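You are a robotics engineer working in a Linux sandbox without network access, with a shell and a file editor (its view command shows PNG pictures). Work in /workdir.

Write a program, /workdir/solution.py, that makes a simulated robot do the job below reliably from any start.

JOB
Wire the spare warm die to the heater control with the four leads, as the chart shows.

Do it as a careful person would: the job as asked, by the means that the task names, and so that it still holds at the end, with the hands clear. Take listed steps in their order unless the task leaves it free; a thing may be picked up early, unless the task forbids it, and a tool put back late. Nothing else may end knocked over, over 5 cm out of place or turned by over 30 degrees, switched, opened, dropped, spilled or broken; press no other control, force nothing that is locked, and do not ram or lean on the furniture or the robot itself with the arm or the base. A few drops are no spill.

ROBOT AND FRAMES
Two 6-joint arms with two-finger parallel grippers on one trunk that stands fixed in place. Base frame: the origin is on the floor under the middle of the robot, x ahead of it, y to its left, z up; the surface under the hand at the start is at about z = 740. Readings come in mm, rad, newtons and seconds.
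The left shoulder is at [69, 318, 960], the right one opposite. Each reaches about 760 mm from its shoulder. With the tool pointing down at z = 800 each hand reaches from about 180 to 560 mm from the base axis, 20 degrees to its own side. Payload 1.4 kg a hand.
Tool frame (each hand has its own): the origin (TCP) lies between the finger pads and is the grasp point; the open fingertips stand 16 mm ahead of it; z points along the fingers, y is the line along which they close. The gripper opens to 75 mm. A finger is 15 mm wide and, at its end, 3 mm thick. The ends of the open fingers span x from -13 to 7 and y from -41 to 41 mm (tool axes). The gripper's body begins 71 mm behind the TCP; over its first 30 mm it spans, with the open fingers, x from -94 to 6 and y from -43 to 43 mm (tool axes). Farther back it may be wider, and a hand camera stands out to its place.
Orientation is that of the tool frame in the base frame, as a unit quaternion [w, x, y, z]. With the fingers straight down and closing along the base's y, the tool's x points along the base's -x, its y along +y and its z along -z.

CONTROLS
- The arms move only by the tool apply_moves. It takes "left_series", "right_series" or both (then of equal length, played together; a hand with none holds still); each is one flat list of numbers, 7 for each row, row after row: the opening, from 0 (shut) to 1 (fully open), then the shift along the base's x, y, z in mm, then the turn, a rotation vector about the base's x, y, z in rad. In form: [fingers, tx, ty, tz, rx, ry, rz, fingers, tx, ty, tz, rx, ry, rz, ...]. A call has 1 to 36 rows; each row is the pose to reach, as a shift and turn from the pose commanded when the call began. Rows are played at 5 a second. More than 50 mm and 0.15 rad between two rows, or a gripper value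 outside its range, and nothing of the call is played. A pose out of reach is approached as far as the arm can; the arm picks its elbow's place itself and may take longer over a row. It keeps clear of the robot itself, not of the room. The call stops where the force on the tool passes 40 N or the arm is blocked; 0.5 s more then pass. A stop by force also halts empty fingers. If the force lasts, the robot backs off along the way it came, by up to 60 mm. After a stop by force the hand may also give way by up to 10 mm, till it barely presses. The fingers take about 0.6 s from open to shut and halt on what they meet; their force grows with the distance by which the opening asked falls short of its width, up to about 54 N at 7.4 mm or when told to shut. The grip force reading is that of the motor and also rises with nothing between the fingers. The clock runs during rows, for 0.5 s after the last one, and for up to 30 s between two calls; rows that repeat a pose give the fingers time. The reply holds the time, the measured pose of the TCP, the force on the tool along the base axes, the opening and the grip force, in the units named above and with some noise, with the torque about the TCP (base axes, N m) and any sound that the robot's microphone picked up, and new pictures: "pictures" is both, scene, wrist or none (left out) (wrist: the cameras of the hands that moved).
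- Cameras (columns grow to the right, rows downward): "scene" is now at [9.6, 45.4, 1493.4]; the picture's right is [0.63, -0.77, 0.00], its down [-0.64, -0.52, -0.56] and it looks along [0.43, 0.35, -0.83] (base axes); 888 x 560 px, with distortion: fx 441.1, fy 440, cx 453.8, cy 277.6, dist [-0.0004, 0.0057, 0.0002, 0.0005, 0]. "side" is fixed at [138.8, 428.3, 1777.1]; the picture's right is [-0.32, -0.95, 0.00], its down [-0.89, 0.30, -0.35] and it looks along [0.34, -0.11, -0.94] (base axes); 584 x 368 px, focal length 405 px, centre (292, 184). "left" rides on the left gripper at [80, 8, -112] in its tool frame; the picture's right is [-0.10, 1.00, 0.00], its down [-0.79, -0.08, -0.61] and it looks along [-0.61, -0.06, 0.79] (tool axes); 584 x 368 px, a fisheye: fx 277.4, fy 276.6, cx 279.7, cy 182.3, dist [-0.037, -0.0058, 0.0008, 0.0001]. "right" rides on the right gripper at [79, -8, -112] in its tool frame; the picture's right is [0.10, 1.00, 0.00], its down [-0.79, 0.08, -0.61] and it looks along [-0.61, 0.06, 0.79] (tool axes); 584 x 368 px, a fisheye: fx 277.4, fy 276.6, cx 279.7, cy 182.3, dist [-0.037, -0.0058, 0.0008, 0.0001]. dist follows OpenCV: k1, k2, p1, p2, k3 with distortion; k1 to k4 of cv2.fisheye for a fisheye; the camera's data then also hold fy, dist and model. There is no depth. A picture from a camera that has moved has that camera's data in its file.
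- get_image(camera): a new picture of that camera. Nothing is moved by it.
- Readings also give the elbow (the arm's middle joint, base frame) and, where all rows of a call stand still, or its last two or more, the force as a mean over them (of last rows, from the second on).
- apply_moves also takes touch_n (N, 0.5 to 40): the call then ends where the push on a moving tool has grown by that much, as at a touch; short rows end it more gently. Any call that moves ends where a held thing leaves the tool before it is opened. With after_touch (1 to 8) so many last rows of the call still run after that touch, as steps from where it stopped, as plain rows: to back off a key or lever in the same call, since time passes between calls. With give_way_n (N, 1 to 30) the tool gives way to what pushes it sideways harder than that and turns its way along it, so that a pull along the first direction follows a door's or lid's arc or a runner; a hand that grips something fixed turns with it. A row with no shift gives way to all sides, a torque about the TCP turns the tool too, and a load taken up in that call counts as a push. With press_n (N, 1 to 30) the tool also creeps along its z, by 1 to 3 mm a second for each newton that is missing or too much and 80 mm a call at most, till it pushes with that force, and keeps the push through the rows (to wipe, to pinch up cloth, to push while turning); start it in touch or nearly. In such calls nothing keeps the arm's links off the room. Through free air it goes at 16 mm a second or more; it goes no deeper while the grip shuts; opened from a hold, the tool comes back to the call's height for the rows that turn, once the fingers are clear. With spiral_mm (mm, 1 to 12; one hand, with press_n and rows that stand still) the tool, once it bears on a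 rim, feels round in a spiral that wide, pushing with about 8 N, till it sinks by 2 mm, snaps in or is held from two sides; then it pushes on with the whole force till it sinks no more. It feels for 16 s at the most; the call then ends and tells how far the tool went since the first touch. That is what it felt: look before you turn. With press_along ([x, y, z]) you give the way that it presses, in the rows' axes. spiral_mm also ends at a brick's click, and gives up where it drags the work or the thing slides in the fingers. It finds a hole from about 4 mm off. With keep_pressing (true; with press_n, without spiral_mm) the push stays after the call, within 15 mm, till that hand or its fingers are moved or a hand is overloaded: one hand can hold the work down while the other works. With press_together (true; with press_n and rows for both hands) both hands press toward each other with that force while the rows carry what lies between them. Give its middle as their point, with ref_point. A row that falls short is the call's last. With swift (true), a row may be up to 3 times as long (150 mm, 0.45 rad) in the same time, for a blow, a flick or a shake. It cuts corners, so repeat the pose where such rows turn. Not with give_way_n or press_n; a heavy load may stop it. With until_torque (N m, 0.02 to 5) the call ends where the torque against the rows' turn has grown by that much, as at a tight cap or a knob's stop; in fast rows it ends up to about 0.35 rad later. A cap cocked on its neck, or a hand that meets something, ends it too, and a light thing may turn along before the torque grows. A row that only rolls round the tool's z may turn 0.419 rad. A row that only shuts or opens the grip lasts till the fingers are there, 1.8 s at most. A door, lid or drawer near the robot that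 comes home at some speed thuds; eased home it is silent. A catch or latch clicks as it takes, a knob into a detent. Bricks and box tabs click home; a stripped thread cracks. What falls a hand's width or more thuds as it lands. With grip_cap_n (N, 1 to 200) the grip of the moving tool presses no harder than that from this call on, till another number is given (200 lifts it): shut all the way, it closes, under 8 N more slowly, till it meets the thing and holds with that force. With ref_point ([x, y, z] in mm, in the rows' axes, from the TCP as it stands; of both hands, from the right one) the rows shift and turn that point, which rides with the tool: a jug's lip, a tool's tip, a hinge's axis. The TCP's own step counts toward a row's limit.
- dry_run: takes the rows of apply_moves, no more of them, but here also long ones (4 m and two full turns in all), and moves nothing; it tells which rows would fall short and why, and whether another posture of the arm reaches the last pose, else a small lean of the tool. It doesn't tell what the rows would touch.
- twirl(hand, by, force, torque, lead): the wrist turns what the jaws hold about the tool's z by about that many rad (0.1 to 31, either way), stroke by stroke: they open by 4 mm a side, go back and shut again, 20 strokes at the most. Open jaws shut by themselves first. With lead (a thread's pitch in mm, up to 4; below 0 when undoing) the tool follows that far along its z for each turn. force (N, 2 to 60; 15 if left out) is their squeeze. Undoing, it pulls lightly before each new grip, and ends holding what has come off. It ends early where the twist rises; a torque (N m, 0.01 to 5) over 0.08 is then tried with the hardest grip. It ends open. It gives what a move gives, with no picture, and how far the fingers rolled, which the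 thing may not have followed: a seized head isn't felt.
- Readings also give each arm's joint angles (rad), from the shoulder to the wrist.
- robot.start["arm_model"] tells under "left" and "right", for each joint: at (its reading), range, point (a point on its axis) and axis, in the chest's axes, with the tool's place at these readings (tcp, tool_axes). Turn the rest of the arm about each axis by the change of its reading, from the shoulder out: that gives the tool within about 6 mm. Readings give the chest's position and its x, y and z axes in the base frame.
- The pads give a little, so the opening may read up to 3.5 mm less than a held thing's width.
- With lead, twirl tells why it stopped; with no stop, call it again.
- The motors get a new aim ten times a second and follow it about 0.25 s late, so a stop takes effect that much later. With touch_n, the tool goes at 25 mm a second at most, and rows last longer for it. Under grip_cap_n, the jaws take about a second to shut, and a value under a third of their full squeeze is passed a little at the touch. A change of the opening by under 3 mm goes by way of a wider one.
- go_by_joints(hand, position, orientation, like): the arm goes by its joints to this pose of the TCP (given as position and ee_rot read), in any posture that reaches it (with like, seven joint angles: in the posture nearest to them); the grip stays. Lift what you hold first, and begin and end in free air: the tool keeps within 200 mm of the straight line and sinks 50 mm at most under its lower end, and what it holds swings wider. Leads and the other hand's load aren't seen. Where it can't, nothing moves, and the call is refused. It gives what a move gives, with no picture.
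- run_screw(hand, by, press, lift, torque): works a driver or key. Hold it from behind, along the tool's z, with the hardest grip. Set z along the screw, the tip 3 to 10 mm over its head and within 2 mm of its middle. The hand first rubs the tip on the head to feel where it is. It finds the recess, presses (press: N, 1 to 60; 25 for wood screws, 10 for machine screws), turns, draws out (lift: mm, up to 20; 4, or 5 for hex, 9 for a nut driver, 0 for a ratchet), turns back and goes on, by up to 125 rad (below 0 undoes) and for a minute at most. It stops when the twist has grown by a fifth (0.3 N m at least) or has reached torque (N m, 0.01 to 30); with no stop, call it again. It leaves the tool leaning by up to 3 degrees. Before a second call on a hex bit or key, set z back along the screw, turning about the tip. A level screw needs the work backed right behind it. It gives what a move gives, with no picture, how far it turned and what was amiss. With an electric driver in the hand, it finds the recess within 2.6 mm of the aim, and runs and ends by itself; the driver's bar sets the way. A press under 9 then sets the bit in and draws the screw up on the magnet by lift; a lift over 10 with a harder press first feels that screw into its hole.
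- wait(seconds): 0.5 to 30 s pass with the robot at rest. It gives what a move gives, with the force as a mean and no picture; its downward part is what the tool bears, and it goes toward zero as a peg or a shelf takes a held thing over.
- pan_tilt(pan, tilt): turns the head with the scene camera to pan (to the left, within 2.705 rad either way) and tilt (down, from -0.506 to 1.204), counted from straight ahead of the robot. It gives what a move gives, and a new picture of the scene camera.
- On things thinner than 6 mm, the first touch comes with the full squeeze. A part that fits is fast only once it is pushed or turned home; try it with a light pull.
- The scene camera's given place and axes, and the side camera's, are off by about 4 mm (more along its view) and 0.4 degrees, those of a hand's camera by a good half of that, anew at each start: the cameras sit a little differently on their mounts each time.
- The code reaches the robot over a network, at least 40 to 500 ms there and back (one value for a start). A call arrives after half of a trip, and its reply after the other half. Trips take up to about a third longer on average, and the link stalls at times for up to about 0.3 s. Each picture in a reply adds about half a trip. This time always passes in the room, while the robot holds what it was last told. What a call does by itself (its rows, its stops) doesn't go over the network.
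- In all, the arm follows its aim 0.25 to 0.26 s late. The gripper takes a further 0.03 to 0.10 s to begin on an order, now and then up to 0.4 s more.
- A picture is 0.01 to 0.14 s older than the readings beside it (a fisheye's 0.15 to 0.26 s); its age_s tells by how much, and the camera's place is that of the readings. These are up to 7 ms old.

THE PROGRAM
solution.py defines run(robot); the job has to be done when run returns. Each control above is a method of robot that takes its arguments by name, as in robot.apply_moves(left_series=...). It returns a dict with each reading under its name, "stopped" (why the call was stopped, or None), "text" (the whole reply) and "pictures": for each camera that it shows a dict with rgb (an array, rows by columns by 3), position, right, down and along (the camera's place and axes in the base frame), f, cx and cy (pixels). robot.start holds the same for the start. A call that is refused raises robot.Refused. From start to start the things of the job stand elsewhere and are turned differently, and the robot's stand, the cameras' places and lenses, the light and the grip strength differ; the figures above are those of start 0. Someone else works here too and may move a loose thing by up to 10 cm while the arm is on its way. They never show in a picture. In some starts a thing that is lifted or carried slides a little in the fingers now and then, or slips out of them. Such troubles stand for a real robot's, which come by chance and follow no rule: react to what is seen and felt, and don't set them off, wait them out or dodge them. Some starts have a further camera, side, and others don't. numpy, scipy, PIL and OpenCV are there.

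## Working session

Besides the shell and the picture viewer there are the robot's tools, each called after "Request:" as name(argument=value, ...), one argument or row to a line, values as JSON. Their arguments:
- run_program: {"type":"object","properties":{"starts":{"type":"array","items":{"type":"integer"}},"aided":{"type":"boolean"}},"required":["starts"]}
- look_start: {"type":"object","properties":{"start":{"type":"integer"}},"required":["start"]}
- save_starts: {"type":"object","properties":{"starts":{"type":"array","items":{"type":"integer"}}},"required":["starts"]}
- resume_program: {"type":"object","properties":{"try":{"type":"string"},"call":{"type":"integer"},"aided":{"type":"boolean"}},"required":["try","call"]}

Start 0 reads:
time_s: 0.0
left_position: [185.0, 633.2, 953.5]
left_ee_rot: [-0.002, -0.002, 1.0, 0.006]
left_contact_force: [0.7, 0.1, -0.8]
left_moment: [0.02, 0.03, -0.01]
left_grip_width: 75.0
left_grip_force: 0.0
left_joint angles: [-1.098, 0.387, 0.0, 1.466, 1.279, 1.581, -1.094]
left_elbow: [114.9, 407.1, 1204.2]
right_position: [267.9, 43.4, 974.3]
right_ee_rot: [-0.002, -0.004, 1.0, 0.0]
right_contact_force: [0.2, -0.1, 0.8]
right_moment: [-0.02, 0.02, 0.0]
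right_grip_width: 75.0
right_grip_force: 0.1
right_joint angles: [0.937, 0.642, 0.0, 0.997, 1.504, 1.569, 0.93]
right_elbow: [166.0, -156.0, 1171.1]
chest position: [-0.1, 0.0, 960.0]
chest axes: [[1.0, 0.0004, 0.0], [-0.0004, 1.0, 0.0], [0.0, 0.0, 1.0]]
head pan, tilt: [0.684, 0.977]
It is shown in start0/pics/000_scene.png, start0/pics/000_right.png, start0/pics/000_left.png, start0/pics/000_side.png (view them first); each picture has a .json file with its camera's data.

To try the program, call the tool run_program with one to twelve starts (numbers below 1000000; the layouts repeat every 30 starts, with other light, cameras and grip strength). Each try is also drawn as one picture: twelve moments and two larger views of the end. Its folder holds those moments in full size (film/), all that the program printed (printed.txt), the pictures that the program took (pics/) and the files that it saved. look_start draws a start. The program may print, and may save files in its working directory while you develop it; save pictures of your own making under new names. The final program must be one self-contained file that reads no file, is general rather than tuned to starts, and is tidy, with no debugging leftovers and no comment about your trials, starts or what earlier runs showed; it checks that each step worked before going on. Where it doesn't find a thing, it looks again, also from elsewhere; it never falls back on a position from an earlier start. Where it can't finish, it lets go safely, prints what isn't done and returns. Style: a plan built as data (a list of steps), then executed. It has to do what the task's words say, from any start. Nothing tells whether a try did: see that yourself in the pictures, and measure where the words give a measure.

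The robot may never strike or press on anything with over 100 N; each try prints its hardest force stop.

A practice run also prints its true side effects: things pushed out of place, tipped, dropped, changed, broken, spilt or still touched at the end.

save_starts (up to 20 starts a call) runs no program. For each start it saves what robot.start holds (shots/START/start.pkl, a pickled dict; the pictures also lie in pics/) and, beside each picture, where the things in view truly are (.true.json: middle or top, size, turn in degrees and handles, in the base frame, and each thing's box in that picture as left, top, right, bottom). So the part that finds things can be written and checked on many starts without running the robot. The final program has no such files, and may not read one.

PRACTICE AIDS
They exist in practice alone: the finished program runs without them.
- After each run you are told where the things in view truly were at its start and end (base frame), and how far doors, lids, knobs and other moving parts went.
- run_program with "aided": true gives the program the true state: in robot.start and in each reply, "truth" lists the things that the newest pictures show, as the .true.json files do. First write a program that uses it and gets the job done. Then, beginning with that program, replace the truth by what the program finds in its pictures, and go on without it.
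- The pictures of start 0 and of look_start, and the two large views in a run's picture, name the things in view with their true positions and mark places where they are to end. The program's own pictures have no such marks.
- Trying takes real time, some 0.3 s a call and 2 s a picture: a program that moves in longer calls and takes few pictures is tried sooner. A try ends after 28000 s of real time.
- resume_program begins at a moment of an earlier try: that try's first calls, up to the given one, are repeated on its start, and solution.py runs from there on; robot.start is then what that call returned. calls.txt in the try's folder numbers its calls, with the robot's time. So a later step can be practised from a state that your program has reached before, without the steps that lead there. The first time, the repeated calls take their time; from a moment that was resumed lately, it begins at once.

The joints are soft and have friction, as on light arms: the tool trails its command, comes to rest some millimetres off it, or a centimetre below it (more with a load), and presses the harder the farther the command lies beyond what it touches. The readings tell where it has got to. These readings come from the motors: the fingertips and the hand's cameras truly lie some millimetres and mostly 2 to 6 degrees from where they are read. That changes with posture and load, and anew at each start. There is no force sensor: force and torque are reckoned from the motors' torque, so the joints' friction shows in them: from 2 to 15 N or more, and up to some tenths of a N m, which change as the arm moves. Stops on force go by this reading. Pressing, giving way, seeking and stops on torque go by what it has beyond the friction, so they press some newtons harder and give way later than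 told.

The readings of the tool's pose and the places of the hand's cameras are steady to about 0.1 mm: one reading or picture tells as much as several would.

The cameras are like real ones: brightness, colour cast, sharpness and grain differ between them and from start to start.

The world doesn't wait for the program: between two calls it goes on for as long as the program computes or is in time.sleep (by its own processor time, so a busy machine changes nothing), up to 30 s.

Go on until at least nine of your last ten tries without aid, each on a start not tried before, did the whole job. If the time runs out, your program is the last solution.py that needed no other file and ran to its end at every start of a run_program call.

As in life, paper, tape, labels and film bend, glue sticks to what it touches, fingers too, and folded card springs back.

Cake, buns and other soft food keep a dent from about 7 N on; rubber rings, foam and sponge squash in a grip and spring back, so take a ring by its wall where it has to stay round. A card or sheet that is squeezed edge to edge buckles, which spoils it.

```bash
cd /workdir; ls -laR . | head -50; cat start0/pics/*.json; nproc; free -g; python3 -c "import cv2, scipy, numpy; print(cv2.__version__, scipy.__version__, numpy.__version__)"; pip list 2>/dev/null
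```

```text
.:
total 16
drwxr-xr-x  4 agent agent 4096 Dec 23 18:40 .
drwxr-xr-x 22 root  root  4096 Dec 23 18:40 ..
drwxr-xr-x  2 agent agent 4096 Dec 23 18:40 pics
drwxr-xr-x  3 agent agent 4096 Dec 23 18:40 start0

./pics:
total 8
drwxr-xr-x 2 agent agent 4096 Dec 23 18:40 .
drwxr-xr-x 4 agent agent 4096 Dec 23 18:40 ..

./start0:
total 12
drwxr-xr-x 3 agent agent 4096 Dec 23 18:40 .
drwxr-xr-x 4 agent agent 4096 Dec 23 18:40 ..
drwxr-xr-x 2 agent agent 4096 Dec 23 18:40 pics

./start0/pics:
total 1596
drwxr-xr-x 2 agent agent   4096 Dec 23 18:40 .
drwxr-xr-x 3 agent agent   4096 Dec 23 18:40 ..
-rw-r--r-- 1 agent agent    272 Jan  1  1970 000_left.json
-rw-r--r-- 1 agent agent 251960 Jan  1  1970 000_left.png
-rw-r--r-- 1 agent agent    272 Jan  1  1970 000_right.json
-rw-r--r-- 1 agent agent 322877 Jan  1  1970 000_right.png
-rw-r--r-- 1 agent agent    271 Jan  1  1970 000_scene.json
-rw-r--r-- 1 agent agent 669595 Jan  1  1970 000_scene.png
-rw-r--r-- 1 agent agent    196 Jan  1  1970 000_side.json
-rw-r--r-- 1 agent agent 360124 Jan  1  1970 000_side.png
{"position": [105.6, 639.0, 1065.9], "right": [0.0942, 0.9955, 0.0109], "down": [0.7905, -0.0815, 0.6069], "along": [0.6051, -0.0486, -0.7947], "f": 277.4, "cx": 279.7, "cy": 182.3, "fy": 276.6, "dist": [-0.037, -0.0058, 0.0008, 0.0001], "model": "fisheye", "age_s": 0.18}{"position": [187.9, 34.3, 1086.7], "right": [-0.1046, 0.9945, -0.0006], "down": [0.7887, 0.0834, 0.6091], "along": [0.6059, 0.0632, -0.7931], "f": 277.4, "cx": 279.7, "cy": 182.3, "fy": 276.6, "dist": [-0.037, -0.0058, 0.0008, 0.0001], "model": "fisheye", "age_s": 0.198}{"position": [9.6, 45.4, 1493.4], "right": [0.6327, -0.7744, 0.0], "down": [-0.6417, -0.5242, -0.5598], "along": [0.4335, 0.3542, -0.8286], "f": 441.1, "cx": 453.8, "cy": 277.6,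 "fy": 440.0, "dist": [-0.0004, 0.0057, 0.0002, 0.0005, 0], "model": "radial", "age_s": 0.016}{"position": [138.8, 428.3, 1777.1], "right": [-0.322, -0.9467, 0.0], "down": [-0.8853, 0.3011, -0.3543], "along": [0.3354, -0.1141, -0.9351], "f": 405.2, "cx": 292.0, "cy": 184.0, "age_s": 0.047}2
               total        used        free      shared  buff/cache   available
Mem:               3           0           3           0           0           3
Swap:              0           0           0
4.12.0 1.16.1 2.3.5
```

View /workdir/start0/pics/000_scene.png

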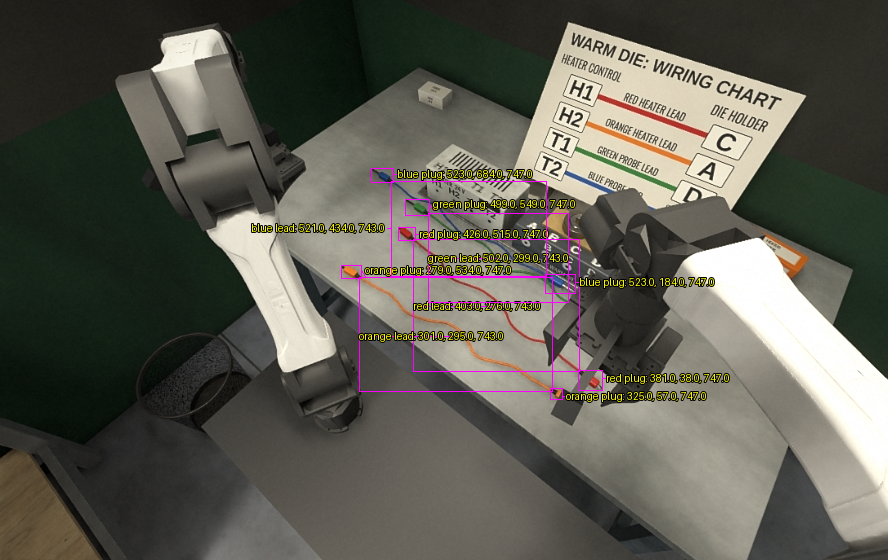

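View /workdir/start0/pics/000_right.png

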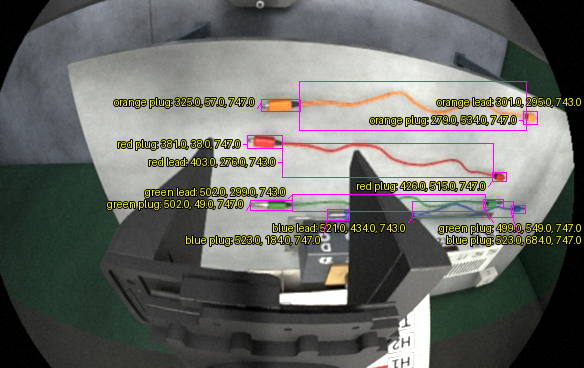

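View /workdir/start0/pics/000_left.png

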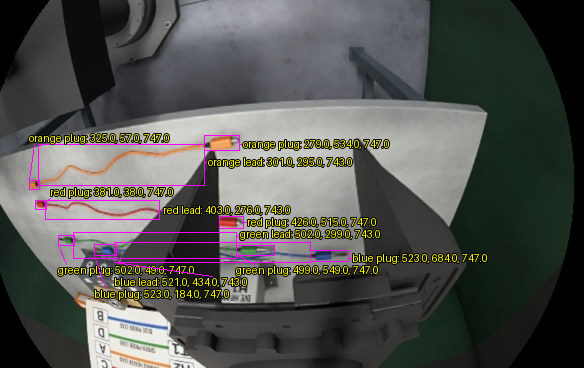

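View /workdir/start0/pics/000_side.png

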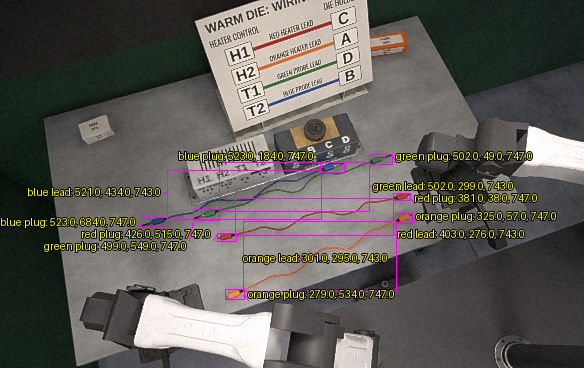

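Request:
save_starts(
  starts=[0,1,2,3,4,5,6,7,8,9,10,11,12,13,14,15,16,17,18,19],
)

```text
shots/0: start.pkl, pics/000_scene.true.json, pics/000_right.true.json, pics/000_left.true.json, pics/000_side.true.json
shots/1: start.pkl, pics/000_scene.true.json, pics/000_right.true.json, pics/000_left.true.json, pics/000_side.true.json
shots/2: start.pkl, pics/000_scene.true.json, pics/000_right.true.json, pics/000_left.true.json, pics/000_side.true.json
shots/3: start.pkl, pics/000_scene.true.json, pics/000_right.true.json, pics/000_left.true.json, pics/000_side.true.json
shots/4: start.pkl, pics/000_scene.true.json, pics/000_right.true.json, pics/000_left.true.json, pics/000_side.true.json
shots/5: start.pkl, pics/000_scene.true.json, pics/000_right.true.json, pics/000_left.true.json, pics/000_side.true.json
shots/6: start.pkl, pics/000_scene.true.json, pics/000_right.true.json, pics/000_left.true.json, pics/000_side.true.json
shots/7: start.pkl, pics/000_scene.true.json, pics/000_right.true.json, pics/000_left.true.json, pics/000_side.true.json
shots/8: start.pkl, pics/000_scene.true.json, pics/000_right.true.json, pics/000_left.true.json, pics/000_side.true.json
shots/9: start.pkl, pics/000_scene.true.json, pics/000_right.true.json, pics/000_left.true.json, pics/000_side.true.json
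shots/10: start.pkl, pics/000_scene.true.json, pics/000_right.true.json, pics/000_left.true.json, pics/000_side.true.json
shots/11: start.pkl, pics/000_scene.true.json, pics/000_right.true.json, pics/000_left.true.json, pics/000_side.true.json
shots/12: start.pkl, pics/000_scene.true.json, pics/000_right.true.json, pics/000_left.true.json, pics/000_side.true.json
shots/13: start.pkl, pics/000_scene.true.json, pics/000_right.true.json, pics/000_left.true.json, pics/000_side.true.json
shots/14: start.pkl, pics/000_scene.true.json, pics/000_right.true.json, pics/000_left.true.json, pics/000_side.true.json
shots/15: start.pkl, pics/000_scene.true.json, pics/000_right.true.json, pics/000_left.true.json, pics/000_side.true.json
shots/16: start.pkl, pics/000_scene.true.json, pics/000_right.true.json, pics/000_left.true.json, pics/000_side.true.json
shots/17: start.pkl, pics/000_scene.true.json, pics/000_right.true.json, pics/000_left.true.json, pics/000_side.true.json
shots/18: start.pkl, pics/000_scene.true.json, pics/000_right.true.json, pics/000_left.true.json, pics/000_side.true.json
shots/19: start.pkl, pics/000_scene.true.json, pics/000_right.true.json, pics/000_left.true.json, pics/000_side.true.json
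```

Request:
look_start(
  start=1,
)

```text
time_s: 0.0
left_position: [266.1, 325.3, 952.1]
left_ee_rot: [-0.001, 0.003, 1.0, -0.003]
left_contact_force: [0.9, 0.4, 0.2]
left_moment: [0.0, -0.02, 0.0]
left_grip_width: 75.0
left_grip_force: 0.0
left_joint angles: [-0.103, -0.07, 0.0, 2.004, 1.21, 1.566, -0.11]
left_elbow: [61.9, 300.0, 1222.9]
right_position: [314.2, -347.6, 948.9]
right_ee_rot: [-0.004, 0.0, 1.0, -0.005]
right_contact_force: [0.5, -0.7, 1.8]
right_moment: [0.0, -0.01, 0.03]
right_grip_width: 75.0
right_grip_force: 0.1
right_joint angles: [-0.152, 0.127, 0.0, 1.813, 1.206, 1.583, -0.152]
right_elbow: [113.0, -308.0, 1221.9]
chest position: [-0.0, 0.1, 960.0]
chest axes: [[1.0, 0.0, 0.0], [0.0, 1.0, 0.0], [0.0, 0.0, 1.0]]
head pan, tilt: [0.401, 1.063]
pictures: runs/002_start1/pics/000_scene.png, runs/002_start1/pics/000_right.png, runs/002_start1/pics/000_left.png, runs/002_start1/pics/000_side.png
```

```bash
cd /workdir; ls shots/0 shots/0/pics; cat shots/0/pics/000_scene.true.json; echo; python3 -c "
import pickle
d=pickle.load(open('shots/0/start.pkl','rb'))
for k,v in d.items():
    if k=='pictures':
        for c,p in v.items(): print(c,{a:(b if a!='rgb' else b.shape) for a,b in p.items()})
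    else: print(k,repr(v))
"
```

```text
shots/0:
pics
start.pkl

shots/0/pics:
000_left.json
000_left.png
000_left.true.json
000_right.json
000_right.png
000_right.true.json
000_scene.json
000_scene.png
000_scene.true.json
000_side.json
000_side.png
000_side.true.json
{"time_s": 0.0, "things": [{"name": "red lead", "centre": [403.0, 276.0, 743.0], "corners": [[384.0, 60.0, 747.0], [384.0, 60.0, 747.0], [424.0, 492.0, 747.0], [424.0, 492.0, 747.0]], "top_z": 747.0, "box": [413, 239, 579, 371]}, {"name": "red plug", "centre": [426.0, 515.0, 747.0], "size": [14.0, 14.0, 50.0], "yaw": 123.0, "tilt": 90, "foot_top_z": [740.0, 754.0], "box": [398, 227, 415, 240]}, {"name": "red plug", "centre": [381.0, 38.0, 747.0], "size": [14.0, 14.0, 50.0], "yaw": -142.0, "tilt": 90, "foot_top_z": [740.0, 754.0], "box": [578, 370, 602, 390]}, {"name": "orange lead", "centre": [301.0, 295.0, 743.0], "corners": [[281.0, 511.0, 747.0], [323.0, 79.0, 747.0], [323.0, 79.0, 747.0], [281.0, 511.0, 747.0]], "top_z": 747.0, "box": [359, 277, 552, 391]}, {"name": "orange plug", "centre": [279.0, 534.0, 747.0], "size": [14.0, 14.0, 50.0], "yaw": 122.0, "tilt": 90, "foot_top_z": [740.0, 754.0], "box": [341, 265, 361, 278]}, {"name": "orange plug", "centre": [325.0, 57.0, 747.0], "size": [14.0, 14.0, 50.0], "yaw": -123.0, "tilt": 90, "foot_top_z": [740.0, 754.0], "box": [550, 388, 562, 399]}, {"name": "green lead", "centre": [502.0, 299.0, 743.0], "corners": [[500.0, 516.0, 747.0], [502.0, 82.0, 747.0], [502.0, 82.0, 747.0], [500.0, 516.0, 747.0]], "top_z": 747.0, "box": [428, 213, 568, 302]}, {"name": "green plug", "centre": [499.0, 549.0, 747.0], "size": [14.0, 14.0, 70.0], "yaw": 82.0, "tilt": 90, "foot_top_z": [740.0, 754.0], "box": [405, 199, 429, 215]}, {"name": "green plug", "centre": [502.0, 49.0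, 747.0], "size": [14.0, 14.0, 70.0], "yaw": -85.0, "tilt": 90, "foot_top_z": [740.0, 754.0]}, {"name": "blue lead", "centre": [521.0, 434.0, 743.0], "corners": [[523.0, 651.0, 747.0], [523.0, 217.0, 747.0], [523.0, 217.0, 747.0], [523.0, 651.0, 747.0]], "top_z": 747.0, "box": [391, 181, 546, 276]}, {"name": "blue plug", "centre": [523.0, 684.0, 747.0], "size": [14.0, 14.0, 70.0], "yaw": 59.0, "tilt": 90, "foot_top_z": [740.0, 754.0], "box": [371, 168, 393, 182]}, {"name": "blue plug", "centre": [523.0, 184.0, 747.0], "size": [14.0, 14.0, 70.0], "yaw": -87.0, "tilt": 90, "foot_top_z": [740.0, 754.0], "box": [545, 274, 575, 293]}]}
stopped None
text 'time_s: 0.0\nleft_position: [185.0, 633.2, 953.5]\nleft_ee_rot: [-0.002, -0.002, 1.0, 0.006]\nleft_contact_force: [0.7, 0.1, -0.8]\nleft_moment: [0.02, 0.03, -0.01]\nleft_grip_width: 75.0\nleft_grip_force: 0.0\nleft_joint angles: [-1.098, 0.387, 0.0, 1.466, 1.279, 1.581, -1.094]\nleft_elbow: [114.9, 407.1, 1204.2]\nright_position: [267.9, 43.4, 974.3]\nright_ee_rot: [-0.002, -0.004, 1.0, 0.0]\nright_contact_force: [0.2, -0.1, 0.8]\nright_moment: [-0.02, 0.02, 0.0]\nright_grip_width: 75.0\nright_grip_force: 0.1\nright_joint angles: [0.937, 0.642, 0.0, 0.997, 1.504, 1.569, 0.93]\nright_elbow: [166.0, -156.0, 1171.1]\nchest position: [-0.1, 0.0, 960.0]\nchest axes: [[1.0, 0.0004, 0.0], [-0.0004, 1.0, 0.0], [0.0, 0.0, 1.0]]\nhead pan, tilt: [0.684, 0.977]'
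time_s 0.0
left_position [185.0, 633.2, 953.5]
left_ee_rot [-0.002, -0.002, 1.0, 0.006]
left_contact_force [0.7, 0.1, -0.8]
left_moment [0.02, 0.03, -0.01]
left_grip_width 75.0
left_grip_force 0.0
left_joint angles [-1.098, 0.387, 0.0, 1.466, 1.279, 1.581, -1.094]
left_elbow [114.9, 407.1, 1204.2]
right_position [267.9, 43.4, 974.3]
right_ee_rot [-0.002, -0.004, 1.0, 0.0]
right_contact_force [0.2, -0.1, 0.8]
right_moment [-0.02, 0.02, 0.0]
right_grip_width 75.0
right_grip_force 0.1
right_joint angles [0.937, 0.642, 0.0, 0.997, 1.504, 1.569, 0.93]
right_elbow [166.0, -156.0, 1171.1]
chest position [-0.1, 0.0, 960.0]
chest axes [[1.0, 0.0004, 0.0], [-0.0004, 1.0, 0.0], [0.0, 0.0, 1.0]]
head pan, tilt [0.684, 0.977]
scene {'position': array([   9.6,   45.4, 1493.4]), 'right': array([ 0.6327, -0.7744,  0.    ]), 'down': array([-0.6417, -0.5242, -0.5598]), 'along': array([ 0.4335,  0.3542, -0.8286]), 'f': 441.1, 'cx': 453.8, 'cy': 277.6, 'fy': 440.0, 'dist': array([-0.0004,  0.0057,  0.0002,  0.0005,  0.    ]), 'model': 'radial', 'age_s': 0.016, 'rgb': (560, 888, 3)}
right {'position': array([ 187.9,   34.3, 1086.7]), 'right': array([-1.046e-01,  9.945e-01, -6.000e-04]), 'down': array([0.7887, 0.0834, 0.6091]), 'along': array([ 0.6059,  0.0632, -0.7931]), 'f': 277.4, 'cx': 279.7, 'cy': 182.3, 'fy': 276.6, 'dist': array([-0.037 , -0.0058,  0.0008,  0.0001]), 'model': 'fisheye', 'age_s': 0.198, 'rgb': (368, 584, 3)}
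left {'position': array([ 105.6,  639. , 1065.9]), 'right': array([0.0942, 0.9955, 0.0109]), 'down': array([ 0.7905, -0.0815,  0.6069]), 'along': array([ 0.6051, -0.0486, -0.7947]), 'f': 277.4, 'cx': 279.7, 'cy': 182.3, 'fy': 276.6, 'dist': array([-0.037 , -0.0058,  0.0008,  0.0001]), 'model': 'fisheye', 'age_s': 0.18, 'rgb': (368, 584, 3)}
side {'position': array([ 138.8,  428.3, 1777.1]), 'right': array([-0.322 , -0.9467,  0.    ]), 'down': array([-0.8853,  0.3011, -0.3543]), 'along': array([ 0.3354, -0.1141, -0.9351]), 'f': 405.2, 'cx': 292.0, 'cy': 184.0, 'age_s': 0.047, 'rgb': (368, 584, 3)}
arm_model {'left': {'at': [-1.09694, 0.38746, 0.0, 1.46608, 1.27968, 1.5804, -1.09432], 'range': [[-2.58309, 3.01942], [-1.53589, 2.05949], [0.0, 0.0], [0.03491, 3.05433], [-1.53589, 1.53589], [0.03491, 3.10669], [-2.05949, 2.05949]], 'point': [[60.0, 300.0, -40.9], [69.1, 317.8, 0.0], [69.1, 317.8, 0.0], [114.7, 406.6, 244.4], [229.6, 630.8, 233.7], [247.9, 666.5, 160.0], [229.7, 631.8, 124.4]], 'axis': [[0.0, 0.0, -1.0], [-0.8899, 0.4562, 0.0], [0.0, 0.0, 0.0], [-0.8899, 0.4562, 0.0], [-0.8899, 0.4562, 0.0], [0.4562, 0.8898, 0.0084], [0.0047, -0.0119, 0.9999]], 'slides': [False, False, False, False, False, False, False], 'tcp': [185.1, 633.2, -6.4], 'tool_axes': [[-1.0, -0.0027, 0.0047], [-0.0027, 0.9999, 0.0119], [-0.0047, 0.0119, -0.9999]]}, 'right': {'at': [0.93742, 0.6428, 0.0, 0.99658, 1.50465, 1.56853, 0.93044], 'range': [[-2.58309, 3.01942], [-1.53589, 2.05949], [0.0, 0.0], [0.03491, 3.05433], [-1.53589, 1.53589], [0.03491, 3.10669], [-2.05949, 2.05949]], 'point': [[60.0, -300.0, -40.9], [71.8, -283.9, 0.0], [71.8, -283.9, 0.0], [165.5, -156.3, 211.3], [312.6, 44.0, 254.3], [335.9, 75.7, 180.2], [312.4, 43.8, 145.0]], 'axis': [[0.0, 0.0, 1.0], [-0.806, 0.5919, 0.0], [0.0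, 0.0, 0.0], [-0.806, 0.5919, 0.0], [-0.806, 0.5919, 0.0], [-0.5919, -0.806, 0.0027], [-0.0034, -0.0008, -1.0]], 'slides': [False, False, False, False, False, False, False], 'tcp': [268.0, 43.4, 14.2], 'tool_axes': [[-1.0, -0.007, 0.0034], [-0.007, 1.0, -0.0008], [-0.0034, -0.0008, -1.0]]}}
```

Request:
save_starts(
  starts=[20,21,22,23,24,25,26,27,28,29],
)

```text
shots/20: start.pkl, pics/000_scene.true.json, pics/000_right.true.json, pics/000_left.true.json, pics/000_side.true.json
shots/21: start.pkl, pics/000_scene.true.json, pics/000_right.true.json, pics/000_left.true.json, pics/000_side.true.json
shots/22: start.pkl, pics/000_scene.true.json, pics/000_right.true.json, pics/000_left.true.json, pics/000_side.true.json
shots/23: start.pkl, pics/000_scene.true.json, pics/000_right.true.json, pics/000_left.true.json, pics/000_side.true.json
shots/24: start.pkl, pics/000_scene.true.json, pics/000_right.true.json, pics/000_left.true.json, pics/000_side.true.json
shots/25: start.pkl, pics/000_scene.true.json, pics/000_right.true.json, pics/000_left.true.json, pics/000_side.true.json
shots/26: start.pkl, pics/000_scene.true.json, pics/000_right.true.json, pics/000_left.true.json, pics/000_side.true.json
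shots/27: start.pkl, pics/000_scene.true.json, pics/000_right.true.json, pics/000_left.true.json, pics/000_side.true.json
shots/28: start.pkl, pics/000_scene.true.json, pics/000_right.true.json, pics/000_left.true.json, pics/000_side.true.json
shots/29: start.pkl, pics/000_scene.true.json, pics/000_right.true.json, pics/000_left.true.json, pics/000_side.true.json
```

View /workdir/shots/1/pics/000_scene.png

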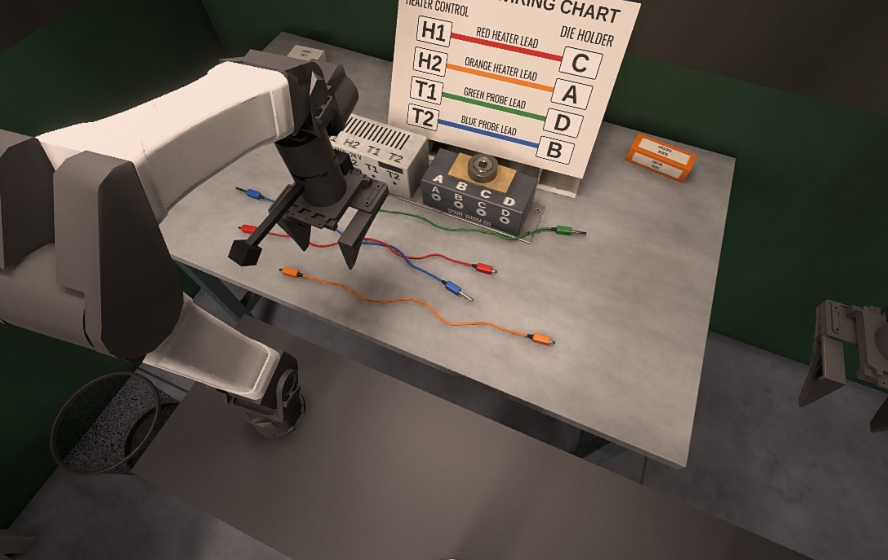

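```bash
cd /workdir; mkdir -p tmp; cat > tmp/mont.py <<'E'
import cv2,numpy as np
for g in range(5):
    ims=[]
    for s in range(g*6,g*6+6):
        im=cv2.imread(f'shots/{s}/pics/000_scene.png')[0:420,130:830].copy()
        cv2.putText(im,str(s),(5,25),0,1,(0,255,255),2)
        ims.append(im)
    cv2.imwrite(f'tmp/m{g}.png',np.vstack([np.hstack(ims[i:i+2]) for i in (0,2,4)]))
E
python3 tmp/mont.py
```

```text
(no output)
```

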